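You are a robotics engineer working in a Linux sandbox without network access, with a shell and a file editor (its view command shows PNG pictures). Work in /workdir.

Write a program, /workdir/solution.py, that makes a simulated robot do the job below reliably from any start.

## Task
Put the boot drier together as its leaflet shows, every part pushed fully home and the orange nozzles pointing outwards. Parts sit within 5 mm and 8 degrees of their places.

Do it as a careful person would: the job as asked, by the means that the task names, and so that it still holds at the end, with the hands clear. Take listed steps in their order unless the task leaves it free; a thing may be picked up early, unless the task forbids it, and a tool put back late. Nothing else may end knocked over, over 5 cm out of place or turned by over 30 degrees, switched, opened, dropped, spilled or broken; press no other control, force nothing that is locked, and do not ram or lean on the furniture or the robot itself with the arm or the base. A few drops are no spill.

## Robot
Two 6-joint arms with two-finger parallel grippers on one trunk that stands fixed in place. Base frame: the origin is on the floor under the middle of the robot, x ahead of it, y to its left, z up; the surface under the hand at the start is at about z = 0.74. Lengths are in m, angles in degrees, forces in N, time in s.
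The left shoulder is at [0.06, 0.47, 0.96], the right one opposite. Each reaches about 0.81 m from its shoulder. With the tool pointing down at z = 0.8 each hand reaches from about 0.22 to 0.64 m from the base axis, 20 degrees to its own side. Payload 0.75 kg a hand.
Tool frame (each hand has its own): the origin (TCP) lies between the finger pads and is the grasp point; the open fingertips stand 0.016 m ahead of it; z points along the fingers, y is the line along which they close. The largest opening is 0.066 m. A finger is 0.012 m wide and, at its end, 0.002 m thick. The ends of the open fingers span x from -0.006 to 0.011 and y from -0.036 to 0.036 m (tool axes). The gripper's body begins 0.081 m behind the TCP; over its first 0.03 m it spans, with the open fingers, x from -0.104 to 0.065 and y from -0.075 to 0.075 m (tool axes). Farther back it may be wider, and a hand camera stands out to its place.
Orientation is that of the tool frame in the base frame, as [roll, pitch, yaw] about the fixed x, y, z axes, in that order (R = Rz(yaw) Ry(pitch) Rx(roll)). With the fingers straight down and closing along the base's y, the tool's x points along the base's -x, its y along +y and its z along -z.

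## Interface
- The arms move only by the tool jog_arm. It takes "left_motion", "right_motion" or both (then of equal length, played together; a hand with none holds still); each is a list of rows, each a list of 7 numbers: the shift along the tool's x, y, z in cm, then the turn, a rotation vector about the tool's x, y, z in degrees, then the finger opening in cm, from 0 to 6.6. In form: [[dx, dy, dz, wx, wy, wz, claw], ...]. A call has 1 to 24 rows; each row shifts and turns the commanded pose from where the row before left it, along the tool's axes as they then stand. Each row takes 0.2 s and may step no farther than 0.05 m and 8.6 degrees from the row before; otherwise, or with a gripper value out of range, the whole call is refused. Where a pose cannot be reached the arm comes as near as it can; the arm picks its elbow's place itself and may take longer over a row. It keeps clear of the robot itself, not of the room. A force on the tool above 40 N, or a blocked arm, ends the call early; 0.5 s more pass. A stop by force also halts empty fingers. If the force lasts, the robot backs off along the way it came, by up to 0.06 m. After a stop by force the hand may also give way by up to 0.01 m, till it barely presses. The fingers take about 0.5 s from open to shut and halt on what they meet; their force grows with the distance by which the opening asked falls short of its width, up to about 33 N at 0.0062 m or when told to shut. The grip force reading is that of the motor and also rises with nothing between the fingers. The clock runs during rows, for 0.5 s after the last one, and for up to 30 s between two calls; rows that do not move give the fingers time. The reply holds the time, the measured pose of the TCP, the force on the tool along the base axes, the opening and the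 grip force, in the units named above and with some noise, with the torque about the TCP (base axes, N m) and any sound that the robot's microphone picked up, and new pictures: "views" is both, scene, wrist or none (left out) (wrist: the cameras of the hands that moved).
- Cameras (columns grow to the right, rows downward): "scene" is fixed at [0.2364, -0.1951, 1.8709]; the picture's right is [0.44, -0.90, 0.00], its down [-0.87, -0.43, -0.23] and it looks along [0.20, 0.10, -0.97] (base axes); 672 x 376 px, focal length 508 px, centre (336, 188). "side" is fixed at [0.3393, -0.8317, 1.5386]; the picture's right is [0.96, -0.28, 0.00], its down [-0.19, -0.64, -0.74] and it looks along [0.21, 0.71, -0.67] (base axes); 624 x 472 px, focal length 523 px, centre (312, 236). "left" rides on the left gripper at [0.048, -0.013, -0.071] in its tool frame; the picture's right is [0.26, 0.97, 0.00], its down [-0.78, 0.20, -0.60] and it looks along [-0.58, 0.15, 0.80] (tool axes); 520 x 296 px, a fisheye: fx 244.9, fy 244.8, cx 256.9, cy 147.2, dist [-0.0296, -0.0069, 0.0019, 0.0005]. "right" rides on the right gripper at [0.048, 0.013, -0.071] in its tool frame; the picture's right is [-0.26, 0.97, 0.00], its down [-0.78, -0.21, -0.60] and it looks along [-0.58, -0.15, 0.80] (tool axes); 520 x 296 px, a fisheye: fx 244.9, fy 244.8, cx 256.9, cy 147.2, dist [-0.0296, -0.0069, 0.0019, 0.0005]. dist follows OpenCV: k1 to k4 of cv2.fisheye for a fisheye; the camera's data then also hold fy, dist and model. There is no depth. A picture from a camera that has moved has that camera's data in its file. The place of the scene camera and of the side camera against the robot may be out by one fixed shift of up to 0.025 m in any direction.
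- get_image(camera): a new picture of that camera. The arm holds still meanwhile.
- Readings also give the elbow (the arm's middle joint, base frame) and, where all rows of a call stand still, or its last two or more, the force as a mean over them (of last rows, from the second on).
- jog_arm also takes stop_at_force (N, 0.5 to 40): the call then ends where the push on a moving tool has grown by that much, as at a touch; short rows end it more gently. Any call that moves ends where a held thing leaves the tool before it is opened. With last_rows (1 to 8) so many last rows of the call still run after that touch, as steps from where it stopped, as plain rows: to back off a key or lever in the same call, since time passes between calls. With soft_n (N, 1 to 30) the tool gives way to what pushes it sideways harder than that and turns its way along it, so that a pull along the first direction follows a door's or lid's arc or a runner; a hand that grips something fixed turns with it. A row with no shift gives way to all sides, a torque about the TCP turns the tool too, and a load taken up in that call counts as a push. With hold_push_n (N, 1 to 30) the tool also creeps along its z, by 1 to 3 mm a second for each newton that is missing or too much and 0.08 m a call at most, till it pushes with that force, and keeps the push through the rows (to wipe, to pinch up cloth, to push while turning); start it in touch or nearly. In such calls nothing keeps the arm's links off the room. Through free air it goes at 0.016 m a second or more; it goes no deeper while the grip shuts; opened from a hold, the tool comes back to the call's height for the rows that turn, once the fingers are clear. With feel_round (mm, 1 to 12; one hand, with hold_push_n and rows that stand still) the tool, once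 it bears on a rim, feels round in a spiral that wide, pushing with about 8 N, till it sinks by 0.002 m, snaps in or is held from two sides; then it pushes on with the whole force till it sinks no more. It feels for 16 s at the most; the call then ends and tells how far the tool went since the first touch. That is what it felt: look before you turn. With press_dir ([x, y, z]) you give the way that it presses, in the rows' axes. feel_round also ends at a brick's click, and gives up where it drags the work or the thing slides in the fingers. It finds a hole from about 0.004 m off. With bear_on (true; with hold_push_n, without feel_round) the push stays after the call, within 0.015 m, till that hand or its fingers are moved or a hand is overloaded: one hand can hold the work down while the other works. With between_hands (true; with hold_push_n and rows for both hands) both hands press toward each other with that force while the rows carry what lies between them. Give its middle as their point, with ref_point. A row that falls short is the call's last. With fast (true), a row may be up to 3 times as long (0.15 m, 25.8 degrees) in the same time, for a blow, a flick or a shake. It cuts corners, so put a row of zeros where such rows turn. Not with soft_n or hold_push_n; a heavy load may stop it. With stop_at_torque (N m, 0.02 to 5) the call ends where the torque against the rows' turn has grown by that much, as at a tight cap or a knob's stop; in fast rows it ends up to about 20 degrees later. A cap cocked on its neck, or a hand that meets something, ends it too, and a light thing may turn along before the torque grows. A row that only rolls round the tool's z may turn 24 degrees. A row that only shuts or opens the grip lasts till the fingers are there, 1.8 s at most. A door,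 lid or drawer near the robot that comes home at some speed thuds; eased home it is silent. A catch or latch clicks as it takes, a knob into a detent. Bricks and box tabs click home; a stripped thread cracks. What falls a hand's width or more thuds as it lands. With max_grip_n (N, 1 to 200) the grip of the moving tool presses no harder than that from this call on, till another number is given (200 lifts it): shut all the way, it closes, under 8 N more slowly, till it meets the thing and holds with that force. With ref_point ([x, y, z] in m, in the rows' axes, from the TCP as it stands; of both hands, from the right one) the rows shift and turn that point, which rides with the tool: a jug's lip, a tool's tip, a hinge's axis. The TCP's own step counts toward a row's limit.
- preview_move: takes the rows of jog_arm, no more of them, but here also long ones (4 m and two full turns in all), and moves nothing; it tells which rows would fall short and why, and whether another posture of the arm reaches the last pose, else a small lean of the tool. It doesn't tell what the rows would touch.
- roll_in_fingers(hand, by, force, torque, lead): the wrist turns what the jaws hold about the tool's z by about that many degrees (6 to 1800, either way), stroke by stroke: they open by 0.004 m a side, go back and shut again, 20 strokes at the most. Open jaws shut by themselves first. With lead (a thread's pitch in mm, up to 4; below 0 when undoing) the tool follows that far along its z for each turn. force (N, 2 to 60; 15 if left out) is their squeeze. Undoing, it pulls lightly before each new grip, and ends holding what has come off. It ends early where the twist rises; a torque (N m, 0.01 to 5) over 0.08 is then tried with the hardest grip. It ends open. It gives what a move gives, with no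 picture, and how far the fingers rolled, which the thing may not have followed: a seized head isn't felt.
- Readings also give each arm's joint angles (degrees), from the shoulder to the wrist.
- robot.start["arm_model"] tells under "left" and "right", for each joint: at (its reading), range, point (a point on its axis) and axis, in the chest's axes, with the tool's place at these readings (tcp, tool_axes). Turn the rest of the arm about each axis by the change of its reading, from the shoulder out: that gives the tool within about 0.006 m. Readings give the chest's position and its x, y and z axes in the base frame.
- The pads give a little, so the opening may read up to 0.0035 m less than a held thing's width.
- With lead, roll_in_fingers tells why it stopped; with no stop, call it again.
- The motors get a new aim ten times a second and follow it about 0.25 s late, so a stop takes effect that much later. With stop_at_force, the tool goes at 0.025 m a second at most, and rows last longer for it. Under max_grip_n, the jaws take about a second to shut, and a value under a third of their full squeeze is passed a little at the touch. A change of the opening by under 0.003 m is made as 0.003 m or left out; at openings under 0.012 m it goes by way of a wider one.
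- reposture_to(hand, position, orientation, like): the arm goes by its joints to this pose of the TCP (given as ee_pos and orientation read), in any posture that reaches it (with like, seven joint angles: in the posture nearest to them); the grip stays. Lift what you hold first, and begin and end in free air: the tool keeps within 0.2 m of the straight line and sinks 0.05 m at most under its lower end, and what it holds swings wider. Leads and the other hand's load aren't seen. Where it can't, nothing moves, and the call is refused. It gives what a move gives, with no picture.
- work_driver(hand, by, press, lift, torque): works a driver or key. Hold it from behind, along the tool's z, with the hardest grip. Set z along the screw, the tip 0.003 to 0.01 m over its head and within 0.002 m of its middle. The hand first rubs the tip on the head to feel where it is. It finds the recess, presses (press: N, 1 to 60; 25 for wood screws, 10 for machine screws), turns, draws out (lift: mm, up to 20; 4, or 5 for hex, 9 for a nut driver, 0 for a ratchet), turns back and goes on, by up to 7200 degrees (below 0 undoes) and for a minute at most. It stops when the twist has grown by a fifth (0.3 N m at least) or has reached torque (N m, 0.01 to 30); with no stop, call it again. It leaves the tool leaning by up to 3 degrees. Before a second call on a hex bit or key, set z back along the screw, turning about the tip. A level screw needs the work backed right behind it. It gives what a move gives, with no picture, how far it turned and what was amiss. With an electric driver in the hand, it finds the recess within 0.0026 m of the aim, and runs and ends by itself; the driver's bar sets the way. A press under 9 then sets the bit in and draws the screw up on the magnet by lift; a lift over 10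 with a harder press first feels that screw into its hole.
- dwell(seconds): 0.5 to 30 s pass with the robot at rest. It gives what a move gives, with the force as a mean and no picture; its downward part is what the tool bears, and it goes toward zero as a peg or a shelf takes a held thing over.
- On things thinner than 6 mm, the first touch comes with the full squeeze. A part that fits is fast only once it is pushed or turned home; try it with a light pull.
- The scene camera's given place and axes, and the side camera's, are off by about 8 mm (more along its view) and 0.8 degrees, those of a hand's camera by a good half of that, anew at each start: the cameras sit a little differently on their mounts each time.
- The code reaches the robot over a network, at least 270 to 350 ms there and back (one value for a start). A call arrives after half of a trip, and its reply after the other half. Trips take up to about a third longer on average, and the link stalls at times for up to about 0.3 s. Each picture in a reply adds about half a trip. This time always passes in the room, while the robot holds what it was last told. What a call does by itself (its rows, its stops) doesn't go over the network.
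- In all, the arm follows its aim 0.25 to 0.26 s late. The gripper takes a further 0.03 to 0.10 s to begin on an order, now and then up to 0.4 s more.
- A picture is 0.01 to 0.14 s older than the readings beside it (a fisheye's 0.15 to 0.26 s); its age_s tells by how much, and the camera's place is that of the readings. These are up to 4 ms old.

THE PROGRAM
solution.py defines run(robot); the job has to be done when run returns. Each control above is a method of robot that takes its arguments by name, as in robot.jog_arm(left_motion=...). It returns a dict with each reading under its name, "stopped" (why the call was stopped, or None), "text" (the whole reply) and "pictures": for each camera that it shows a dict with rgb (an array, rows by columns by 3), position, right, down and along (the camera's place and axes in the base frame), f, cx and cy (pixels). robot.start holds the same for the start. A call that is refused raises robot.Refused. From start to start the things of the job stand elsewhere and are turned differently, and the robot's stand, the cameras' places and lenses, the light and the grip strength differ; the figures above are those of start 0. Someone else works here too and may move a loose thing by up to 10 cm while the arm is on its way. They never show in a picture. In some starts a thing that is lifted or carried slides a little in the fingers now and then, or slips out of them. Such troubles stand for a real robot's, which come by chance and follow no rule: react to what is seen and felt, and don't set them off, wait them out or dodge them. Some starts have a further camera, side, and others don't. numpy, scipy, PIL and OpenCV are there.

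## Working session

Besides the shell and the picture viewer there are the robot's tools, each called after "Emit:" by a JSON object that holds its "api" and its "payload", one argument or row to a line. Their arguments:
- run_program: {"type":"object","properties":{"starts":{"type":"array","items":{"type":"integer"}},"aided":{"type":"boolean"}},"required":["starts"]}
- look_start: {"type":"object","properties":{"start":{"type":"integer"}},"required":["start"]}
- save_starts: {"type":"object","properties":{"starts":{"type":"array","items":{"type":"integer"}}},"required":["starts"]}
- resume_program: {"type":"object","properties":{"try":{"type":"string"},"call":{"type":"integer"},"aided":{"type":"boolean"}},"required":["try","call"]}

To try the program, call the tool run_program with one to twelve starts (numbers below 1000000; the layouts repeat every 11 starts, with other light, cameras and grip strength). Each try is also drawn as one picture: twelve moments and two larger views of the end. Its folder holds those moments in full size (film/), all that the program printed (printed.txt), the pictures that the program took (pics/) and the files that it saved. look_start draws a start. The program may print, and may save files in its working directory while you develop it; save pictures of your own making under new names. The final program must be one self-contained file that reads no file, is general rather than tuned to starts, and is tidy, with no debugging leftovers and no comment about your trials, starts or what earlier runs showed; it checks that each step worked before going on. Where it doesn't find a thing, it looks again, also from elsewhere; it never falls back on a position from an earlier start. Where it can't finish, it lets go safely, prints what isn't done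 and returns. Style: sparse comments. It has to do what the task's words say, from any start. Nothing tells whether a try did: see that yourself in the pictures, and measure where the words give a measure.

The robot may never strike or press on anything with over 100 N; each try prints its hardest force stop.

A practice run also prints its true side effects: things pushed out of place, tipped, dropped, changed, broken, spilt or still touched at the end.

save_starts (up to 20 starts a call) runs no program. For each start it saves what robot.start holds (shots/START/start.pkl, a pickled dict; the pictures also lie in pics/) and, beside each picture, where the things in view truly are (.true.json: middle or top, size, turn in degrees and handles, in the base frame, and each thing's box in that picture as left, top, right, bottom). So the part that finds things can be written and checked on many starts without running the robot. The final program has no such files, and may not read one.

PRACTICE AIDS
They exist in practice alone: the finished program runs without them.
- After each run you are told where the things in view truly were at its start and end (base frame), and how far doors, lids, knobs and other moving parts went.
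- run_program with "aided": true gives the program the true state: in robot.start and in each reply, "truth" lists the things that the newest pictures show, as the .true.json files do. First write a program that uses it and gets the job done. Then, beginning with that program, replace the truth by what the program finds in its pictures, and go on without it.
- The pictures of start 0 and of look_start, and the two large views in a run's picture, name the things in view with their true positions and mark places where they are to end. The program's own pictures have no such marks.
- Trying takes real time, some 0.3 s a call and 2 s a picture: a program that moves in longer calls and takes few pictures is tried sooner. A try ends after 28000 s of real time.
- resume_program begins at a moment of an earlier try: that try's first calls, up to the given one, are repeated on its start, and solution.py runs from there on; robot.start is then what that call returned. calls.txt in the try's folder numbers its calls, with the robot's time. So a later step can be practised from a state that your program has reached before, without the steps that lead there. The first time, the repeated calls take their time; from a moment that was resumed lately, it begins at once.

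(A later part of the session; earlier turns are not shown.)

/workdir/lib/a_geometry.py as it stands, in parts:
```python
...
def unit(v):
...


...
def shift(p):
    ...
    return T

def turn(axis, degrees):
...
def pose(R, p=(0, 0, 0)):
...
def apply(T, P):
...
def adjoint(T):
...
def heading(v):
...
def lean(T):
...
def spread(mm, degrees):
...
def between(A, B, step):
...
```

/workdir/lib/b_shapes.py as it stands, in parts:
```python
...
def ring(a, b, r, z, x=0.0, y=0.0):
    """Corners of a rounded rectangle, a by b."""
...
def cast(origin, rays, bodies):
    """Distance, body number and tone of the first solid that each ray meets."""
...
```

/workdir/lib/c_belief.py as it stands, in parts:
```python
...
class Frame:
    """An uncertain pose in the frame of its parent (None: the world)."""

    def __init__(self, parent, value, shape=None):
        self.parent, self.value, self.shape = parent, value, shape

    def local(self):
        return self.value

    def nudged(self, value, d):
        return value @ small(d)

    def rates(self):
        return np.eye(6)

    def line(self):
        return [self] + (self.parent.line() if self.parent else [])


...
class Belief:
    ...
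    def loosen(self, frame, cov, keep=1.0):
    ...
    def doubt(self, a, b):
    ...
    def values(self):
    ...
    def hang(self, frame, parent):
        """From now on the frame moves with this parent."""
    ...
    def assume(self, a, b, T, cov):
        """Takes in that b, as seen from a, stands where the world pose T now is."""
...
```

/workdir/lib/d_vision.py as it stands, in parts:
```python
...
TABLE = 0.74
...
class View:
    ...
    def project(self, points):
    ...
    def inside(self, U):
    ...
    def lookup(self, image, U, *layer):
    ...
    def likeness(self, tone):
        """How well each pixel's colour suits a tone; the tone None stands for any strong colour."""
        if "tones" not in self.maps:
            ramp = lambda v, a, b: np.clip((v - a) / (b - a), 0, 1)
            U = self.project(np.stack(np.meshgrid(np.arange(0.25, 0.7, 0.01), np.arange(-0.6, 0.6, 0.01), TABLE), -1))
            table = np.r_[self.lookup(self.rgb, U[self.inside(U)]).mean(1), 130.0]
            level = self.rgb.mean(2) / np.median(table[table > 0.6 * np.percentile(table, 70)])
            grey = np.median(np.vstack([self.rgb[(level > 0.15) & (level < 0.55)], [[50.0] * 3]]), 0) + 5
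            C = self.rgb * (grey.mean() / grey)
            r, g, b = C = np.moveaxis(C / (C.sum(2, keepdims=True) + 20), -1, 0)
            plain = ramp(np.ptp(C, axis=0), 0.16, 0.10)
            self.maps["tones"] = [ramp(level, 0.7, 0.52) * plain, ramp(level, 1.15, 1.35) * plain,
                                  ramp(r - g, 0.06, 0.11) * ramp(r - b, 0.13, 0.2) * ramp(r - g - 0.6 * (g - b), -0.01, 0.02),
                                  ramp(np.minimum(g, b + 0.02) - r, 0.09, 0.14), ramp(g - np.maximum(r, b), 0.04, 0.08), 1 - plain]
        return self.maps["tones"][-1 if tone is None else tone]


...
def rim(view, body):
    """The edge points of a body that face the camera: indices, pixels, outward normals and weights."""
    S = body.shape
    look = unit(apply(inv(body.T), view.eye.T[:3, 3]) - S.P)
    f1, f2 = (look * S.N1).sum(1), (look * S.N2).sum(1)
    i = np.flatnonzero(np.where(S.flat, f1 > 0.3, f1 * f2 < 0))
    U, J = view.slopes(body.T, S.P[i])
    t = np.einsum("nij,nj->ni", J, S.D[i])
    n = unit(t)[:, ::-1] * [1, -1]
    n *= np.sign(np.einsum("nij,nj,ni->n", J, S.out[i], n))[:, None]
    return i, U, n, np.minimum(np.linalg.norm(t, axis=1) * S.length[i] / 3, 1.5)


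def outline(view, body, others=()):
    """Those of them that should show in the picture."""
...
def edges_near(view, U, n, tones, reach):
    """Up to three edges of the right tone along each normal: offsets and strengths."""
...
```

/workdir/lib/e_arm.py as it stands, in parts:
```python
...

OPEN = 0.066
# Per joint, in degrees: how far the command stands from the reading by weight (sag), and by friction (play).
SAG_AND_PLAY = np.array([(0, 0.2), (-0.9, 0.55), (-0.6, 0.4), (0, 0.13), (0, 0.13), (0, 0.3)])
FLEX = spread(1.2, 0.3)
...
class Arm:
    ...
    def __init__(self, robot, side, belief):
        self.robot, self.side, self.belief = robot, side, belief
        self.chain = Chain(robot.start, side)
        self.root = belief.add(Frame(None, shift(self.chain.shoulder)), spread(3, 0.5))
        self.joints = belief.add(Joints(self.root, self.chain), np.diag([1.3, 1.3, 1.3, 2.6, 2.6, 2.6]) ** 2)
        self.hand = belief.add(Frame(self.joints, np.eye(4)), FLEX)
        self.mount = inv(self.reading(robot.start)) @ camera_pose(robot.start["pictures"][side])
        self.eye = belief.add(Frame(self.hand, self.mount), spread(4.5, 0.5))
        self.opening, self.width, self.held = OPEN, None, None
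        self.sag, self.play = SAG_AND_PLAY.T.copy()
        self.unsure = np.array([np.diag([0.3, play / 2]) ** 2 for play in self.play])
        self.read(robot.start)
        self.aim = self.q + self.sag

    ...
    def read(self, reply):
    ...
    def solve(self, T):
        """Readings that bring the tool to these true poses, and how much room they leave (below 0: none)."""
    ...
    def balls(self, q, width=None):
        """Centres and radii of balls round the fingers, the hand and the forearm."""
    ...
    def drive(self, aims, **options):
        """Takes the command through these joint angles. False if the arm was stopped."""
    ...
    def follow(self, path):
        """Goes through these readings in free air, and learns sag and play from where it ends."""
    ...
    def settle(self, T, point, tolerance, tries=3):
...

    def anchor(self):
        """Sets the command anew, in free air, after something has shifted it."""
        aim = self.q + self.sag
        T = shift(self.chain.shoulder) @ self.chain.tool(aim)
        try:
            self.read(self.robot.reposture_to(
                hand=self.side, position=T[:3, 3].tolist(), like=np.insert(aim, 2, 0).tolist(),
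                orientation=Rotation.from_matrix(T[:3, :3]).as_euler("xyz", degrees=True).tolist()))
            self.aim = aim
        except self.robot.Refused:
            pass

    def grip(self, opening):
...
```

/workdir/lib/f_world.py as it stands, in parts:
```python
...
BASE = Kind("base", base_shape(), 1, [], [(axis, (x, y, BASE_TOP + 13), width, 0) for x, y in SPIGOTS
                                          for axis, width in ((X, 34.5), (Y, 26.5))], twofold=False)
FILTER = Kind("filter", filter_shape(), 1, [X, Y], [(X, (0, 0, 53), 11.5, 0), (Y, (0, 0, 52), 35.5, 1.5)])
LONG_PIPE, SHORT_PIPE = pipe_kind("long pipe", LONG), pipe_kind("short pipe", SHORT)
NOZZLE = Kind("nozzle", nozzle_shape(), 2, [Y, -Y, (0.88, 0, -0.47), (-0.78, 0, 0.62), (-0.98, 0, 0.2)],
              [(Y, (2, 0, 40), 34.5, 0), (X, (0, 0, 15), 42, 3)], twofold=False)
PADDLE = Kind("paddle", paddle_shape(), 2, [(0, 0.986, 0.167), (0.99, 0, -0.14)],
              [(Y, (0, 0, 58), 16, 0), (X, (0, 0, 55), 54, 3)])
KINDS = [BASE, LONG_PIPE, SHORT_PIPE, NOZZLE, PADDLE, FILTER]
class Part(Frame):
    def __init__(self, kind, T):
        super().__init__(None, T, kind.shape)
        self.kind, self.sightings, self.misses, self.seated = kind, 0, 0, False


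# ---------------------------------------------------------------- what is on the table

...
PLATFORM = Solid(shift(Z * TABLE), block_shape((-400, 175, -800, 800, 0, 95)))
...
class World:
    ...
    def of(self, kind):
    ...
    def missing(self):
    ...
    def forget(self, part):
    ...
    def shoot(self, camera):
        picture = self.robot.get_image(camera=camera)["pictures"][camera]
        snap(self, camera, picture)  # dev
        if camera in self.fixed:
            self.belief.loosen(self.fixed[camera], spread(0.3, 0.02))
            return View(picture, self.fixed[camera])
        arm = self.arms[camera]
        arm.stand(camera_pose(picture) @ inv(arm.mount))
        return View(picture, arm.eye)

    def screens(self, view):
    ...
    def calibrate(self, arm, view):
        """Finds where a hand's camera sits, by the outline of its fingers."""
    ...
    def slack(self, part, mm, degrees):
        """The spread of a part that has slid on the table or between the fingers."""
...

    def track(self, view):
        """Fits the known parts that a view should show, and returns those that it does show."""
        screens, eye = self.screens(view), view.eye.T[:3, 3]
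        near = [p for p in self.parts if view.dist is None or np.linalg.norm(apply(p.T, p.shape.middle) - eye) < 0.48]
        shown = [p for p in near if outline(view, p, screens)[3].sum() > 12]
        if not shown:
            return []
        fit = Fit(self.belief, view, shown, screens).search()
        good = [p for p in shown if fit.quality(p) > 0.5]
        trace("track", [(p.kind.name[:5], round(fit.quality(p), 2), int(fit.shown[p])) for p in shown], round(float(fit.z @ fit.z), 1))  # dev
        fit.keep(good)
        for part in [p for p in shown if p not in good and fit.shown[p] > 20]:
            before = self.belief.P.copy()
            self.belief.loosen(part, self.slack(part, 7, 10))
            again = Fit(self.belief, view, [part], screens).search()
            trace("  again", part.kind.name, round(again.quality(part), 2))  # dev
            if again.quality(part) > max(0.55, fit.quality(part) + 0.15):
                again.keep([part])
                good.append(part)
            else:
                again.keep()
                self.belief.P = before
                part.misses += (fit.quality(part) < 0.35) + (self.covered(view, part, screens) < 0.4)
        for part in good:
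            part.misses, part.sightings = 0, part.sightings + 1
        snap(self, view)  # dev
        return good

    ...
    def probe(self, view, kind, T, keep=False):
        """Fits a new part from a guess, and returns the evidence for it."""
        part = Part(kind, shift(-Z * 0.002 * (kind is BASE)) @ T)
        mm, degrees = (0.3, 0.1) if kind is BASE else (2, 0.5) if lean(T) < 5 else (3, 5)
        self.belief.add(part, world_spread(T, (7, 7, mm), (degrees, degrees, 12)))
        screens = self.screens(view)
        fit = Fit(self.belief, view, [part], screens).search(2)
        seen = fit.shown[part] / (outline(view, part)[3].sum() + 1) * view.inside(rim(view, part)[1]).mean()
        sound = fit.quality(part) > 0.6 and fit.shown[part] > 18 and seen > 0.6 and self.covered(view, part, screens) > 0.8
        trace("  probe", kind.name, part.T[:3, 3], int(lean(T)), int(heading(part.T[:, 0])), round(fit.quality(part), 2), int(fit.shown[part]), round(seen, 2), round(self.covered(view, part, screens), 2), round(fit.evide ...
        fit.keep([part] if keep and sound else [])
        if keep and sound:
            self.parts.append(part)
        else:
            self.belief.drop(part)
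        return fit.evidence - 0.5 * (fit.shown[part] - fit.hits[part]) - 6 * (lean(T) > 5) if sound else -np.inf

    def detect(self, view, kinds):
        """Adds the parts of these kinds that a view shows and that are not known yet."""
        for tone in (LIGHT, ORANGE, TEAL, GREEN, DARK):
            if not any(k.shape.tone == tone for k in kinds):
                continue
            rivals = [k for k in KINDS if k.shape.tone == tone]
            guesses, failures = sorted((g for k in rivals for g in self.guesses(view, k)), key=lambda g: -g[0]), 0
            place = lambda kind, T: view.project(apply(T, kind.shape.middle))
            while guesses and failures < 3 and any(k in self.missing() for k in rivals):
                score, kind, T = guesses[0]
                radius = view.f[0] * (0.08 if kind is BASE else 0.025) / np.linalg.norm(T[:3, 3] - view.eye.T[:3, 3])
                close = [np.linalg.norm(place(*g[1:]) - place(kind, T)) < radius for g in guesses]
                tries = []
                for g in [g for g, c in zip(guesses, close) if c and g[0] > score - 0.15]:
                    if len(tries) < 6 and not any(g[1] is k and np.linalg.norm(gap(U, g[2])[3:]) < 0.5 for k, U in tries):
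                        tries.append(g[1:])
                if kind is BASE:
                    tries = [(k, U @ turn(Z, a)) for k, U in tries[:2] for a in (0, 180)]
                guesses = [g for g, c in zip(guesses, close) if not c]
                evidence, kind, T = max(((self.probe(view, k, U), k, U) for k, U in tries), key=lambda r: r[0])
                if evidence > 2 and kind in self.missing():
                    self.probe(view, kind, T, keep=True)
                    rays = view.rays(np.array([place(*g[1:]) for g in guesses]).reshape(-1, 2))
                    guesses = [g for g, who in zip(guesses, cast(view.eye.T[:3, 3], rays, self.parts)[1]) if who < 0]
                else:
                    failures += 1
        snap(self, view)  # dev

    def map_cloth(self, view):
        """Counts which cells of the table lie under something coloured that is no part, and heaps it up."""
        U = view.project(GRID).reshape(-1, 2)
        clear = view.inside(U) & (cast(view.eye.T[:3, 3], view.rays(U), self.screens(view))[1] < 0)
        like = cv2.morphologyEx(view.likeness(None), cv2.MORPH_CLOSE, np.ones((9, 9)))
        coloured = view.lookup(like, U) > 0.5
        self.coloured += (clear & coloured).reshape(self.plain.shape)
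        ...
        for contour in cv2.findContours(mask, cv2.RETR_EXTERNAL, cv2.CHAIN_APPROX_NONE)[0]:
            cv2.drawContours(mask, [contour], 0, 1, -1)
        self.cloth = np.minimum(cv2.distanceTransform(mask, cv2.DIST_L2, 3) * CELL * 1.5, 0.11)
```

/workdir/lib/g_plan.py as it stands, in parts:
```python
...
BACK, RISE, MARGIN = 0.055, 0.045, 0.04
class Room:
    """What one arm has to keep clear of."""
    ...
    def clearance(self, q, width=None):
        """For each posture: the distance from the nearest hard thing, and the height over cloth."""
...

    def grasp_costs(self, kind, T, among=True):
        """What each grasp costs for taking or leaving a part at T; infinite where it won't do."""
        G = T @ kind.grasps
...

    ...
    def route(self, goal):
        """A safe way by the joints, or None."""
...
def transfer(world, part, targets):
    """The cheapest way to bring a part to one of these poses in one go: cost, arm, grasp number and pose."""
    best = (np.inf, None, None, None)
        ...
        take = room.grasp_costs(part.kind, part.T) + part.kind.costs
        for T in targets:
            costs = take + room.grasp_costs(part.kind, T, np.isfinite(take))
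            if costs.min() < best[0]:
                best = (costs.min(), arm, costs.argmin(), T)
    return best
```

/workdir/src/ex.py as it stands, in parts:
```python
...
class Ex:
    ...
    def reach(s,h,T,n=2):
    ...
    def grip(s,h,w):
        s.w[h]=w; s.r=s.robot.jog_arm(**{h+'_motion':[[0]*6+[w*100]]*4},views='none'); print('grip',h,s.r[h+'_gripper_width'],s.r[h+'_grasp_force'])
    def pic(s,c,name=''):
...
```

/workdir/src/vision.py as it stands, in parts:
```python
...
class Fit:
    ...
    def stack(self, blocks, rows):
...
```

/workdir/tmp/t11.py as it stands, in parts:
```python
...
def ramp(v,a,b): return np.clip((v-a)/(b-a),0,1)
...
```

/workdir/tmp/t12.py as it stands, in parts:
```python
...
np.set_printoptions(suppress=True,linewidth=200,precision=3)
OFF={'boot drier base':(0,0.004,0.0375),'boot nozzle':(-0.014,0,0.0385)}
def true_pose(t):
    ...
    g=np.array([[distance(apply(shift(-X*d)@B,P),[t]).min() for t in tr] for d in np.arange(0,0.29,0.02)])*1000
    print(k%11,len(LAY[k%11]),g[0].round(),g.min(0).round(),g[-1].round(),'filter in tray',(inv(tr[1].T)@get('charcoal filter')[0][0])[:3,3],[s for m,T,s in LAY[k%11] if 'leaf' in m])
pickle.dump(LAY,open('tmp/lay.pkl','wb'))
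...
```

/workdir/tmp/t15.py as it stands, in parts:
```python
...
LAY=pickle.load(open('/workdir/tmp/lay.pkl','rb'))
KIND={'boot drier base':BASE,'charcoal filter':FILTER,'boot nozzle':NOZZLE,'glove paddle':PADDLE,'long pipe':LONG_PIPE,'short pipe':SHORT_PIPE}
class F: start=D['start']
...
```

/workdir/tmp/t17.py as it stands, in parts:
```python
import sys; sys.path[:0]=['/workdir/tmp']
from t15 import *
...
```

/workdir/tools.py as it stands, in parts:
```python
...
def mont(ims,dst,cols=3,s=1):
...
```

```bash
cd /workdir; cat > /tmp/ed.py <<'E'
def sub(f,a,b,n=1):
    f='/workdir/lib/'+f; s=open(f).read(); assert s.count(a)==n,(f,a,s.count(a)); open(f,'w').write(s.replace(a,b))
E
cp /tmp/ed.py tmp/ed.py; python - <<'E'
import sys; sys.path[:0]=['/workdir/tmp']
from ed import sub
sub('c_belief.py','''    """An uncertain pose in the frame of its parent (None: the world)."""
''','''    """An uncertain pose in the frame of its parent (None: the world)."""
    hidden_below = -1.0
''')
sub('d_vision.py','''    i = np.flatnonzero(np.where(S.flat, f1 > 0.3, f1 * f2 < 0))''','''    i = np.flatnonzero(np.where(S.flat, f1 > 0.3, f1 * f2 < 0) & (S.P[:, 2] > body.hidden_below))''')
sub('f_world.py','''        self.kind, self.sightings, self.misses, self.seated = kind, 0, 0, False
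''','''        self.kind, self.sightings, self.misses, self.seated = kind, 0, 0, False
        if kind is FILTER and lean(T) < 5:
            self.hidden_below = 0.013
''')
sub('f_world.py','''        seen = fit.shown[part] / (outline(view, part)[3].sum() + 1) * view.inside(rim(view, part)[1]).mean()
''','''        whole, (free, shown) = rim(view, part), (outline(view, part, others) for others in ((), screens))
        seen = shown[3] @ ~kind.shape.flat[shown[0]] / (free[3] @ ~kind.shape.flat[free[0]] + 1) * view.inside(whole[1]).mean()
''')
sub('f_world.py','''        return fit.evidence - 0.5 * (fit.shown[part] - fit.hits[part]) - 6 * (lean(T) > 5) if sound else -np.inf''',
'''        return fit.evidence - 0.5 * (fit.shown[part] - fit.hits[part]) - 6 * (lean(T) > 5), sound''')
sub('f_world.py','''                evidence, kind, T = max(((self.probe(view, k, U), k, U) for k, U in tries), key=lambda r: r[0])
                if evidence > 2 and kind in self.missing():''','''                evidence, sound, kind, T = max(((*self.probe(view, k, U), k, U) for k, U in tries), key=lambda r: r[0])
                if evidence > 2 and sound and kind in self.missing():''')
sub('f_world.py','''        near = [p for p in self.parts if view.dist is None or np.linalg.norm(apply(p.T, p.shape.middle) - eye) < 0.48]''',
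'''        near = [p for p in self.parts if view.dist is None or np.linalg.norm(apply(p.T, p.shape.middle) - eye) < 0.55]''')
E
cat > /tmp/p.py <<'E'
import sys,pickle; sys.path[:0]=['/workdir/lib']
from f_world import *
LAY=pickle.load(open('/workdir/tmp/lay.pkl','rb'))
for k in range(11,22):
    D=pickle.load(open(f'/workdir/runs/008_start{k}/log.pkl','rb'))
    class F: start=D['start']
    W=World(F); l=D['log'][5]; a=W.arms['right']; a.read(l['r']['right']); v=View(l['pic'],a.eye)
    level=v.rgb.mean(2); 
    grey=None
    U = v.project(np.stack(np.meshgrid(np.arange(0.25, 0.7, 0.01), np.arange(-0.6, 0.6, 0.01), TABLE), -1))
    table = np.r_[v.lookup(v.rgb, U[v.inside(U)]).mean(1), 130.0]
    level = v.rgb.mean(2) / np.median(table[table > 0.6 * np.percentile(table, 70)])
    grey = np.median(np.vstack([v.rgb[(level > 0.15) & (level < 0.55)], [[50.0] * 3]]), 0) + 5
    C = v.rgb * (grey.mean() / grey); r,g,b=np.moveaxis(C / (C.sum(2, keepdims=True) + 20), -1, 0)
    m=(r-b>0.13)&(r-g>0.0); h=(r-g)/(r-b+1e-6)
    print(k,grey.round(),np.histogram(h[m],np.arange(0,0.75,0.05))[0])
E
OMP_NUM_THREADS=1 python /tmp/p.py
```

```text
11 [39. 40. 39.] [   1    0    1    2  157 1646 1627  134   40  111 3033 2428  999  136]
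12 [58. 59. 56.] [   2  108  316  419  555 1178  971   40  314 1113 2493 1013   97   22]
13 [56. 53. 49.] [   1   26  123  250  349 1278 1154  132   77  557 1509 1651  371   46]
14 [36. 35. 33.] [   0    7    5   30   92 2207 2235  179  101  175 1337 3286  483   50]
15 [48. 47. 44.] [   0    0    1  157  720 2217 1526  103   38   62 3290 1400  903  119]
16 [38. 39. 38.] [   0    1    3    9   72  944 1077  215   81  284 3117 2684  565   99]
17 [49. 48. 46.] [   0    1    8   18  626 2216 1749  136  156  329 1327 1748 1778   97]
18 [58. 52. 47.] [  95  137  189  229  410  873  782  191  863  551 1772 1839  551  119]
19 [55. 53. 52.] [  41   87  116  203  325  699  240   23   43  665 2523  970  441  104]
20 [43. 46. 47.] [   0    2    4   10   66 1535 1546  177   63   88 1782 3326  459   45]
21 [64. 63. 60.] [ 278  183  181  231  360  969 1168 1287  730  607 1917  719  159   33]
```

```bash
cd /workdir; cat > /tmp/p.py <<'E'
import sys,pickle; sys.path[:0]=['/workdir/lib','/workdir']
from f_world import *
from tools import mont
out=[]
for k in (21,18):
    D=pickle.load(open(f'/workdir/runs/008_start{k}/log.pkl','rb'))
    class F: start=D['start']
    W=World(F); l=D['log'][5]; a=W.arms['right']; a.read(l['r']['right']); v=View(l['pic'],a.eye)
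    out+=[l['pic']['rgb'][:,:,::-1],cv2.cvtColor((v.likeness(ORANGE)*255).astype(np.uint8),cv2.COLOR_GRAY2BGR)]
mont(out,'tmp/a.png',2)
E
OMP_NUM_THREADS=1 python /tmp/p.py
```

```text
(no output)
```

View /workdir/tmp/a.png

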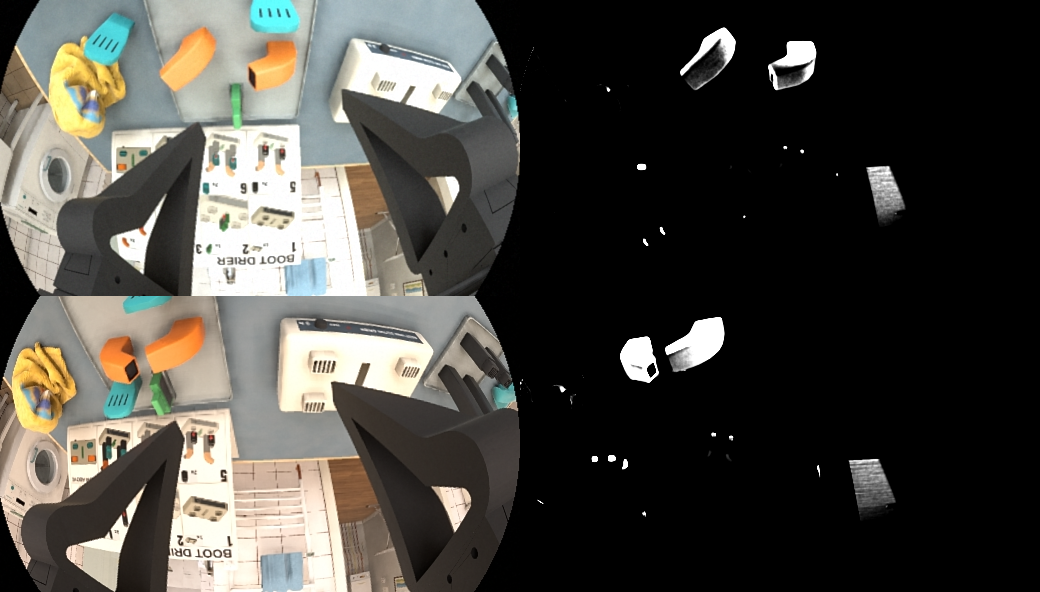

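```bash
cd /workdir; python - <<'E'
import sys; sys.path[:0]=['/workdir/tmp']
from ed import sub
sub('d_vision.py','''            plain = ramp(np.ptp(C, axis=0), 0.16, 0.10)
''','''            plain, yellow = ramp(np.ptp(C, axis=0), 0.16, 0.10), (g - b) * (0.6 - 0.3 * ramp(self.rgb[..., 0], 225, 245))
''')
sub('d_vision.py','ramp(r - g - 0.6 * (g - b), -0.01, 0.02)','ramp(r - g - yellow, -0.01, 0.02)')
E
export OMP_NUM_THREADS=1; (python tmp/t14.py 0 11 12 13 14 15 16 > /tmp/o1 & python tmp/t14.py 0 17 18 19 20 21 > /tmp/o2; wait; cat /tmp/o1 /tmp/o2); python -c "
from tools import mont
mont([f'tmp/s{k}/cloth.png' for k in range(11,22)],'tmp/a.png',4,0.5)"
```

```text
11 [4, 9, 10, 10, 10, 10, 10] ba4:13/1 lo3:14/0 sh4:13/0 sh3:13/0 no2:12/1 no4:13/0 pa1:12/2 pa2:11/0 fi2:13/0 lo3:14/1 9.8 s
12 [5, 7, 7, 9, 9, 9, 9] ba6:13/0 lo3:14/0 sh4:13/1 sh3:13/1 lo4:14/0 no3:13/0 pa2:12/1 no2:13/0 fi1:14/1 10.7 s
13 [4, 8, 9, 9, 9, 10, 10] ba5:23/1 lo3:25/1 sh3:23/1 sh4:22/1 no4:23/1 no2:22/1 pa3:25/1 pa2:20/0 lo2:24/2 fi1:25/2 9.5 s
14 [6, 9, 10, 10, 10, 10, 10] ba4:8/0 fi3:10/1 lo3:9/1 lo3:8/0 sh3:7/1 sh4:8/1 no3:10/0 no3:9/0 pa2:9/1 pa1:7/1 8.9 s
15 [6, 7, 9, 10, 10, 10, 9] ba3:4/1 fi1:7/5 sh2:6/0 lo3:5/0 sh3:5/0 lo3:5/0 no0:4/0 pa0:4/2 pa0:43/4 13.6 s
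16 [4, 8, 9, 9, 9, 10, 10] ba5:26/0 sh4:24/0 sh3:23/0 lo3:23/0 no2:28/0 no3:26/0 pa2:27/0 pa2:29/0 lo2:23/1 fi0:28/1 10.1 s
17 [6, 10, 10, 10, 10, 10, 10] ba4:11/0 fi2:15/1 lo3:11/1 sh2:11/0 lo3:10/0 sh3:11/0 no2:13/0 no2:13/1 pa1:12/1 pa2:12/1 8.5 s
18 [5, 8, 8, 9, 9, 9, 9] ba5:11/1 sh3:7/1 lo3:8/1 lo4:9/1 sh4:9/1 no3:14/1 no3:13/0 pa3:14/0 fi2:13/1 11.0 s
19 [1, 6, 9, 9, 9, 10, 10] sh3:11/0 ba4:11/0 no3:10/0 no3:11/0 pa1:10/0 pa3:10/1 lo2:12/0 lo2:13/2 sh3:11/0 fi1:11/1 12.5 s
20 [4, 8, 9, 10, 10, 10, 10] ba5:10/0 lo3:9/1 sh4:10/0 sh3:9/0 no3:11/1 no3:11/2 pa3:12/1 pa1:9/1 lo3:11/1 fi0:14/0 10.2 s
21 [6, 8, 10, 10, 10, 10, 10] ba4:5/1 fi3:7/0 lo3:6/1 sh2:6/1 sh3:6/1 lo3:7/0 pa2:5/2 pa2:6/0 no3:5/0 no2:7/1 9.3 s
```

View /workdir/tmp/a.png

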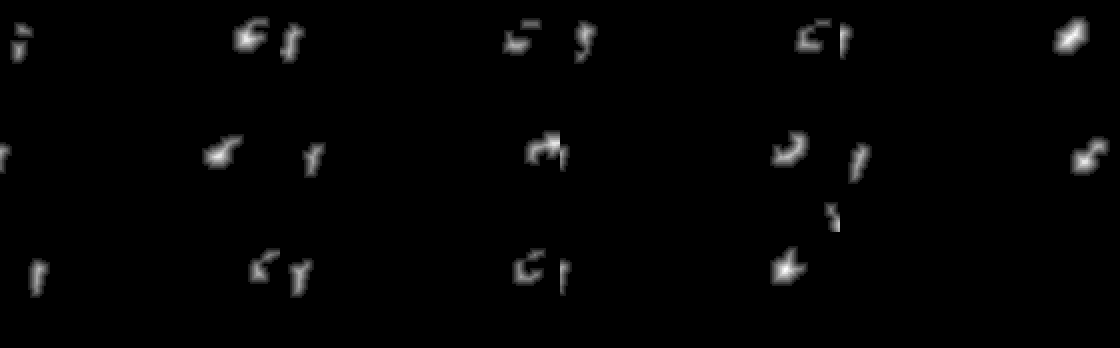

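```bash
cd /workdir; python - <<'E'
import sys; sys.path[:0]=['/workdir/tmp']
from ed import sub
sub('f_world.py','cv2.drawContours(mask, [contour], 0, 1, -1)','cv2.fillConvexPoly(mask, cv2.convexHull(contour), 1)')
sub('e_arm.py','OPEN = 0.066\n','OPEN = 0.066\nDOWN = np.diag([-1.0, 1, -1, 1])\n')
E
cat >> lib/g_plan.py <<'E'


def viewpoints(world, arm, point, reach, tilts, shun):
    """Postures from which a hand's camera has a point in clear sight, the best first."""
    az, tilt, roll = (a.ravel() for a in np.meshgrid(np.arange(0, 360, 20), tilts, (0, -35, 35, -75, 75, 180)))
    sight = shift(point) @ turn(Z, az) @ turn(Y, -tilt) @ DOWN @ turn(Z, roll) @ shift(-Z * reach)
    q, room = arm.solve(sight @ turn(Y, 15) @ shift(-arm.mount[:3, 3]))
    k = np.flatnonzero(room > 0.1)
    if not len(k):
        return []
    hard, over = Room(world, arm).clearance(q[k])
    costs = (np.abs(q[k] - arm.q) @ [1, 1, 1, 0.7, 0.7, 0.5] / 250 + np.maximum(1 - room[k], 0) ** 2 + np.abs(roll[k]) / 200
             + 4 * np.maximum(1 - hard / MARGIN, 0) ** 2 + 50 * np.maximum(0.02 - over, 0))
    for n in np.flatnonzero(hard > 0.015):
        eye = sight[k[n], :3, 3]
        rays = unit(point + ring(0.05, 0.05, 0.02, 0)[::2] - eye)
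        costs[n] += 4 * np.mean(cast(eye, rays, [PLATFORM, *world.parts])[0] < reach - 0.05)
        costs[n] += sum(2 * np.exp(-(np.linalg.norm(eye - old) / reach / 0.45) ** 2) for old in shun)
    return [q[k[n]] for n in np.argsort(costs) if hard[n] > 0.015][:4]
E
cat > lib/h_job.py <<'E'
from g_plan import *
from dev import checkpoint, report  # dev

# ---------------------------------------------------------------- the job

WORKPLACE = shift((0.298, -0.015, TABLE)) @ turn(Z, -91)
SURVEY = [(0.56, 0.04), (0.55, 0.33), (0.55, -0.25), (0.47, -0.15), (0.55, 0.22), (0.52, -0.42), (0.55, 0.45), (0.63, -0.22),
          (0.36, -0.25), (0.36, 0.25), (0.33, 0.0), (0.45, -0.56), (0.45, 0.56)]
FILTER_FOOT = 20.0


class Trouble(Exception):
    pass


class Step:
    """One line of the leaflet: a kind of part, its place on the base (mm), and the step that it stands on."""

    def __init__(self, kind, place, below=None, yaw=0):
        self.kind, self.place, self.below, self.part = kind, shift(np.array(place) / 1000) @ turn(Z, yaw), below, None
        self.depth = (BASE_TOP - FILTER_FOOT if kind is FILTER else SPIGOT) / 1000


def leaflet():
    steps = [Step(FILTER, (0, 0, FILTER_FOOT))]
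    for pipe, height, y, head in ((LONG_PIPE, LONG, 40, NOZZLE), (SHORT_PIPE, SHORT, -40, PADDLE)):
        pipes = [Step(pipe, (x, y, BASE_TOP)) for x in (70, -70)]
        steps += pipes + [Step(head, (0, 0, height - SPIGOT), below, yaw) for below, yaw in zip(pipes[::-1], (180, 0))]
    return steps


class Job:
    def __init__(self, robot):
        self.world, self.steps = World(robot), leaflet()
        self.belief, self.arms = self.world.belief, self.world.arms
        self.eyes, self.calibrated = [], set()

    @property
    def base(self):
        return (self.world.of(BASE) + [None])[0]

    # ------------------------------------------------------------ moving

    def go(self, arm, q):
        for other in self.arms.values():
            if other is not arm and Room(self.world, arm).near_other(q):
                self.park(other)
        path = Room(self.world, arm).route(q)
        if path is None:
            raise Trouble("no free way")
        if not arm.follow(path):
            raise Trouble(f"the {arm.side} arm was stopped: {arm.reply['stopped']}")

    def park(self, arm):
        q = arm.solve(shift((0.3, np.sign(arm.chain.shoulder[1]) * 0.47, 1.08)) @ DOWN)[0]
        if np.abs(q - arm.q).max() > 5:
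            self.go(arm, q)

    def slide(self, arm, T):
        if not arm.slide(T):
            raise Trouble(f"the {arm.side} arm was stopped: {arm.reply['stopped']}")

    # ------------------------------------------------------------ looking

    def look(self, arm, search=False):
        world = self.world
        if arm.held:
            self.belief.loosen(arm.held, world.slack(arm.held, 0.4, 0.7))
        view = world.shoot(arm.side)
        self.eyes.append(arm.eye.T[:3, 3])
        if arm not in self.calibrated and not arm.held and world.calibrate(arm, view):
            self.calibrated.add(arm)
        seen = world.track(view)
        for part in list(world.parts):
            if part in world.parts and part.misses >= 2 + part.seated and part is not arm.held:
                world.forget(part)
        if search:
            world.detect(view, world.missing())
            world.map_cloth(view)
        return seen

    def inspect(self, point, reach, tilts, arms=None, search=True):
        """Looks at a point from a fresh direction, with the nearer free hand that can."""
        for arm in arms or sorted(self.arms.values(), key=lambda a: np.linalg.norm(a.chain.shoulder - point)):
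            for q in viewpoints(self.world, arm, point, reach, tilts, self.eyes[-8:]) if not arm.held else ():
                if Room(self.world, arm, alone=True).route(q) is not None:
                    arm.opening = OPEN
                    self.go(arm, q)
                    return self.look(arm, search)
        return []

    def survey(self, kinds, first=()):
        """Looks about until all parts of these kinds are found and each is seen again."""
        world, spots = self.world, [*first, *SURVEY, *SURVEY]
        for _ in range(len(spots) + 8):
            doubtful = [p for p in world.parts if p.sightings < 1 and p.kind in kinds]
            if spots and any(kind in kinds for kind in world.missing()):
                self.inspect(np.r_[spots.pop(0)[:2], TABLE + 0.045], 0.34, (20, 32, 44))
            elif doubtful:
                part = doubtful[0]
                if part not in self.inspect(apply(part.T, part.shape.middle), 0.28, (15, 30, 45)) and part in world.parts:
                    part.misses += 1
                    if part.misses >= 2:
                        world.forget(part)
            else:
                break

    def begin(self):
        for side, arm in self.arms.items():
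            if self.world.calibrate(arm, View(self.world.robot.start["pictures"][side], arm.eye)):
                self.calibrated.add(arm)
            arm.anchor()
        for arm in sorted(self.arms.values(), key=lambda a: -abs(a.hand.T[1, 3])):
            self.park(arm)
        for arm in self.arms.values():
            self.inspect(np.r_[SURVEY[0], TABLE + 0.045], 0.34, (32, 44), [arm])
        self.survey(KINDS, SURVEY[1:3])
        report(self)  # dev

    # ------------------------------------------------------------ taking

    def take(self, arm, part, k):
        """Closes a hand on a part by grasp number k. False if the part was not where it was thought to be."""
        kind, planned = part.kind, part.T
        grasp = lambda back=0.0: part.T @ kind.grasps[k] @ shift(-Z * back)
        arm.opening = OPEN
        self.go(arm, arm.solve(grasp(BACK + 0.03))[0] if Room(self.world, arm).allows(grasp(BACK + 0.03)) else arm.solve(grasp(BACK))[0])
        for back in (BACK * 0.6, 0.0):
            self.belief.loosen(part, self.world.slack(part, 0.5, 0.5))
            if part not in self.look(arm):
                part.sightings = 0
                return False
            moved = gap(planned, part.T)
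            if np.linalg.norm(moved[:3]) > 0.02 or np.linalg.norm(moved[3:]) > 0.15:
                return False
            if arm.opening != kind.openings[k]:
                arm.grip(kind.openings[k])
            self.slide(arm, grasp(back))
            arm.settle(grasp(back), grasp(back)[:3, 3], np.array([1.5, 1.5, 1.5, 25, 25, 25]) / 1000, 2)
        trace("grasp miss", arm.miss(grasp(), grasp()[:3, 3]) * 1000)  # dev
        arm.grip(0.0)
        trace("gripped", kind.name, arm.width, kind.widths[k], arm.reply[arm.side + "_grasp_force"])  # dev
        if not -0.005 < arm.width - kind.widths[k] < 0.003:
            arm.grip(kind.openings[k])
            self.slide(arm, arm.hand.T @ shift(-Z * BACK))
            part.sightings = 0
            raise Trouble(f"missed the {kind.name}")
        self.belief.loosen(part, self.world.slack(part, 2, 4) + spread(0.3, 1))
        self.belief.hang(part, arm.hand)
        arm.held, arm.opening, part.hidden_below = part, 0.0, -1.0
        if kind is not BASE:
            A = adjoint(kind.grasps[k])
            self.belief.assume(arm.hand, part, arm.hand.T @ inv(kind.grasps[k]), A @ spread((20, 0.7, 20), (1, 30, 1)) @ A.T)
        return True

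    def release(self, arm, opening, parent=None):
        part = arm.held
        arm.relax()
        self.belief.hang(part, parent)
        arm.held = None
        arm.grip(opening)
        self.belief.loosen(part, self.world.slack(part, 1.5, 2))
        self.slide(arm, arm.hand.T @ shift(-Z * BACK))
        return part

    # ------------------------------------------------------------ the base

    def fetch_base(self):
        """Draws the base over the table to where both hands reach all its spigots."""
        for _ in range(6):
            base = self.base
            left = gap(base.T, WORKPLACE)
            trace("base left", left)  # dev
            if np.linalg.norm(left[:2]) < 0.012 and abs(left[5]) < 0.09:
                return
            corner = shift((WORKPLACE[0, 3], base.T[1, 3], TABLE)) @ pose(WORKPLACE[:3, :3])
            halfway = shift(corner[:3, 3] + X * min(0.07, base.T[0, 3] - corner[0, 3])) @ pose(base.T[:3, :3])
            way = np.concatenate([[base.T], between(base.T, halfway, 0.06), between(halfway, corner, 0.08), between(corner, WORKPLACE, 0.06)])
            arm, k, n = haulage(self.world, base, way)
            trace("haul", arm.side, BASE.grasps[k][:3, 3], BASE.grasps[k][:3, 2], n, len(way))  # dev
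            if not self.take(arm, base, k):
                self.survey([BASE])
                continue
            for T in [*way[1:n], way[n - 1], way[n - 1]]:
                if np.linalg.norm(gap(base.T, T) / [0.005, 0.005, 1, 1, 1, 0.05]) > 1:
                    if not arm.haul(T @ inv(base.value), gap(base.T, T)):
                        raise Trouble("the base is stuck")
                    self.belief.loosen(base, self.world.slack(base, 2, 2))
                    self.look(arm)
                    trace("hauled", gap(base.T, T) * 1000, arm.force, arm.width)  # dev
            self.release(arm, BASE.openings[k])
            self.world.lay_flat(base)
            self.look(arm)
            report(self)  # dev

    # ------------------------------------------------------------ fitting

    def seat(self, step):
        """The support of a step, and the pose in which its part ends."""
        if step.below is None:
            return self.base, self.base.T @ step.place
        pipe = step.below.part
        return pipe, pipe.T @ turn(Z, 180 * (pipe.T[:3, 0] @ self.base.T[:3, 0] < 0)) @ step.place

    def fit(self, step):
        world, kind = self.world, step.kind
        flips = turn(Z, np.array([0, 180][:1 + kind.twofold]))
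        loose = [p for p in world.of(kind) if not p.seated]
        cost, arm, k, flip, part = min(((*transfer(world, p, self.seat(step)[1] @ flips), p) for p in loose), key=lambda r: r[0])
        trace("FIT", kind.name, round(cost, 1), arm and arm.side, part.T[:3, 3], arm and kind.grasps[k][:3, 2], arm and kind.openings[k])  # dev
        if arm is None:
            raise Trouble(f"no way to bring the {kind.name}")
        if not self.take(arm, part, k):
            self.survey([kind], [part.T[:2, 3]])
            return
        self.slide(arm, shift(Z * RISE) @ arm.hand.T)
        self.look(arm)
        goal = lambda up: shift(Z * up) @ self.seat(step)[1] @ flips[flip]
        self.go(arm, arm.solve(goal(step.depth + 0.03) @ inv(part.value))[0])
        tolerance = np.array([0.7, 0.7, 2, 14, 14, 14]) / 1000
        self.look(arm)
        for _ in range(4):
            T = goal(step.depth + 0.006)
            arm.settle(T @ inv(part.value), T[:3, 3], tolerance)
            self.look(arm)
            T = goal(step.depth + 0.006)
            miss = arm.miss(T @ inv(part.value), T[:3, 3])
            trace("hover", miss * 1000, np.sqrt(np.diag(self.belief.doubt(self.seat(step)[0], part))) * 1000)  # dev
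            if np.all(np.abs(miss) < 1.3 * tolerance):
                break
        report(self)  # dev
        checkpoint(self)  # dev
        for up in np.arange(step.depth + 0.002, -0.02, -0.003):
            arm.drive([arm.solve(goal(up) @ inv(part.value))[0] + arm.sag + arm.play * np.sign(arm.solve(goal(up) @ inv(part.value))[0] - arm.q)])
            trace(round(up * 1000), (gap(goal(0), part.T) * 1000).round(1), arm.force, arm.width, arm.reply["stopped"], [l for l in arm.reply["text"].split("\n") if "sound" in l.lower()])
            if arm.force[2] > 30 or arm.reply["stopped"]:
                break
        self.look(arm)
        report(self)  # dev
        self.release(arm, kind.openings[k], self.seat(step)[0])
        part.seated, step.part = True, part
        self.look(arm)
        trace("seated", gap(goal(0), part.T) * 1000)  # dev


def run(robot):
    job = Job(robot)
    job.begin()
    checkpoint(job)  # dev
    job.fetch_base()
    checkpoint(job)  # dev
    for step in job.steps[:3]:
        job.fit(step)
E
python - <<'E'
import sys; sys.path[:0]=['/workdir/tmp']
from ed import sub
sub('g_plan.py','''        for T in targets:
''','''        for n, T in enumerate(targets):
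''')
sub('g_plan.py','best = (costs.min(), arm, costs.argmin(), T)','best = (costs.min(), arm, costs.argmin(), n)')
sub('g_plan.py','cost, arm, grasp number and pose.','cost, arm, grasp number and pose number.')
sub('g_plan.py','''    def grasp_costs(''','''    def allows(self, T):
        q, room = self.arm.solve(T[None])
        return room[0] > 0 and self.clearance(q)[0][0] > 0.01

    def near_other(self, q):
        C = self.arm.balls(np.linspace(self.arm.q, q, 8))[0]
        return min(cKDTree(D[0]).query(C)[0].min() for D, _ in self.others) < 0.2

    def grasp_costs(''')
sub('g_plan.py','''def viewpoints(''','''def haulage(world, base, way):
    """The arm and the grasp that draw the base farthest along a way, and how many of its poses they reach."""
    best = (np.inf, None, None, None)
    for arm in world.arms.values():
        room, costs = Room(world, arm, [base], alone=True), np.zeros(len(BASE.grasps))
        for n, T in enumerate(way):
            costs = np.maximum(costs, room.grasp_costs(BASE, T, np.isfinite(costs)))
            total = costs + BASE.costs + 3 * (len(way) - 1 - n)
            if n and total.min() < best[0]:
                best = (total.min(), arm, total.argmin(), n + 1)
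    return best[1:]


def viewpoints(''')
sub('g_plan.py','hard, over = Room(world, arm).clearance(q[k])','hard, over = Room(world, arm, alone=True).clearance(q[k], OPEN)')
sub('e_arm.py','''    def anchor(self):''','''    def haul(self, T):
        """Goes straight to a true pose under a load, which the command goes on bearing."""
        return self.drive(self.solve(between(self.hand.T, T, 0.02))[0] + self.aim - self.q)

    def relax(self):
        """Takes the command back to where the arm stands."""
        return self.drive([self.q + self.sag])

    def anchor(self):''')
sub('h_job.py','arm.haul(T @ inv(base.value), gap(base.T, T))','arm.haul(T @ inv(base.value))')
sub('f_world.py','''    def track(self, view):''','''    def lay_flat(self, base):
        T = shift(np.r_[base.T[:2, 3], TABLE]) @ turn(Z, heading(base.T[:, 0]))
        self.belief.assume(None, base, T, spread((100, 100, 0.3), (0.1, 0.1, 100)))

    def track(self, view):''')
E
cat > lib/dev.py <<'E'
"""Development aids; stripped from the final program."""
import os, pickle, time, numpy as np, cv2, sys
np.set_printoptions(suppress=True, linewidth=220, precision=3, legacy='1.25')
LEVEL = 1
STATE = dict(n=0, calls=0, t0=time.time(), draw=True, truth={}, pic=None, cam=None, log=[], record=False)
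NAMES = {'base':'boot drier base','filter':'charcoal filter','nozzle':'boot nozzle','paddle':'glove paddle','long pipe':'long pipe','short pipe':'short pipe'}
OFF = {'boot drier base': (0, 0.004, 0.0372), 'boot nozzle': (-0.014, 0, 0.0387)}
def trace(*a, level=1):
    if level <= LEVEL: print(f"[{STATE['calls']}]", *a, flush=True)
class Spy:
    def __init__(s, robot): s._r = robot; s.start = robot.start; s.Refused = robot.Refused; s.note(robot.start)
    def note(s, r):
        if r.get('truth'): STATE['truth'] = r['truth']
    def __getattr__(s, name):
        f = getattr(s._r, name)
        def call(**k):
            STATE['calls'] += 1
            r = f(**k); s.note(r)
            odd = [l for l in r.get('text', '').split('\n') if not l.startswith(('left', 'right', 'chest', 'time_s'))]
            if name != 'get_image' and (odd or r.get('stopped')): trace('   >>', name, r.get('stopped'), odd)
            if STATE['record']: STATE['log'].append((name, k, r))
            return r
        return call
def true_pose(t):
    from a_geometry import shift, turn, Y, Z
    T = shift(np.array(t['centre'])) @ turn(Z, t['yaw'])
    o = OFF.get(t['name'], (0, 0, t['size'][2] / 2)); return T @ shift(np.array([o[0], o[1], -o[2]]))
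def report(job):
    from a_geometry import heading, lean
    out = []
    for p in job.world.parts:
        s = f"{p.kind.name[:3]}{p.sightings}({p.T[0,3]:.3f},{p.T[1,3]:.3f},{p.T[2,3]:.3f},{heading(p.T[:,0]):.0f},{lean(p.T):.0f})"
        ts = [t for t in STATE['truth'] if t['name'] == NAMES[p.kind.name] and 'size' in t]
        if ts:
            t = min(ts, key=lambda t: np.linalg.norm(true_pose(t)[:3, 3] - p.T[:3, 3])); T = true_pose(t); e = (p.T[:3, 3] - T[:3, 3]) * 1000
            if np.linalg.norm(e) < 45: s += f"e[{e[0]:.0f} {e[1]:.0f} {e[2]:.0f} y{(heading(p.T[:,0]) - t['yaw'] + 90) % 180 - 90:.0f} t{t['tilt']}]"
        out.append(s)
    trace('PARTS', ' '.join(out), f"{time.time() - STATE['t0']:.0f}s cpu {time.process_time():.0f}s")
def _ids():
    import f_world as w
    return {**{k.name: k for k in w.KINDS}, **{k.name + ' shape': k.shape for k in w.KINDS}}
def checkpoint(job):
    ids = {id(v): k for k, v in _ids().items()}; ids[id(job.world.robot)] = 'robot'
    class P(pickle.Pickler):
        def persistent_id(s, o): return ids.get(id(o))
    os.makedirs('ck', exist_ok=True)
    with open(f"ck/{STATE['calls']}.pkl", 'wb') as f: P(f).dump((job, STATE['n'], STATE['calls']))
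    trace('checkpoint', level=2)
def restore(path, robot):
    ids = _ids(); ids['robot'] = robot
    class U(pickle.Unpickler):
        def persistent_load(s, k): return ids[k]
    job, STATE['n'], STATE['calls'] = U(open(path, 'rb')).load()
    return job
def snap(world, a, picture=None):
    from d_vision import outline, edges_near
    if picture is not None:
        STATE['n'] += 1; STATE['pic'] = picture; STATE['cam'] = a
        trace('pic', STATE['n'], a, level=2); return
    if not STATE['draw']: return
    view = a; s = 2
    im = cv2.resize(np.asarray(STATE['pic']['rgb'])[:, :, ::-1], None, fx=s, fy=s, interpolation=cv2.INTER_CUBIC)
    sc = world.screens(view)
    for b in world.parts:
        i, U, n, w = outline(view, b, sc)
        if not len(i): continue
        at, pw = edges_near(view, U, n, b.shape.tones[i], 3)
        for u, o in zip(U, (pw * np.exp(-0.5 * at ** 2)).max(1) > 0.4):
            cv2.circle(im, tuple(np.round(((u + 0.5) * s - 0.5) * 16).astype(int)), 12, (0, 255, 0) if o else (0, 0, 255), -1, cv2.LINE_AA, 4)
    cv2.putText(im, f"{STATE['calls']} {STATE['cam']}", (5, 28), 0, 1, (0, 255, 255), 2)
    os.makedirs('dbg', exist_ok=True); cv2.imwrite(f"dbg/{STATE['calls']:03d}.jpg", im)
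E
grep -n "^OFF" tmp/t12.py
cat > solution.py <<'E'
import os; os.environ['OMP_NUM_THREADS']='1'; os.environ['OPENBLAS_NUM_THREADS']='1'
import sys; sys.path.insert(0,'/workdir/lib')
import cv2; cv2.setNumThreads(1)
import dev, h_job
def run(robot):
    h_job.run(dev.Spy(robot))
E
```

```text
4:OFF={'boot drier base':(0,0.004,0.0375),'boot nozzle':(-0.014,0,0.0385)}
```

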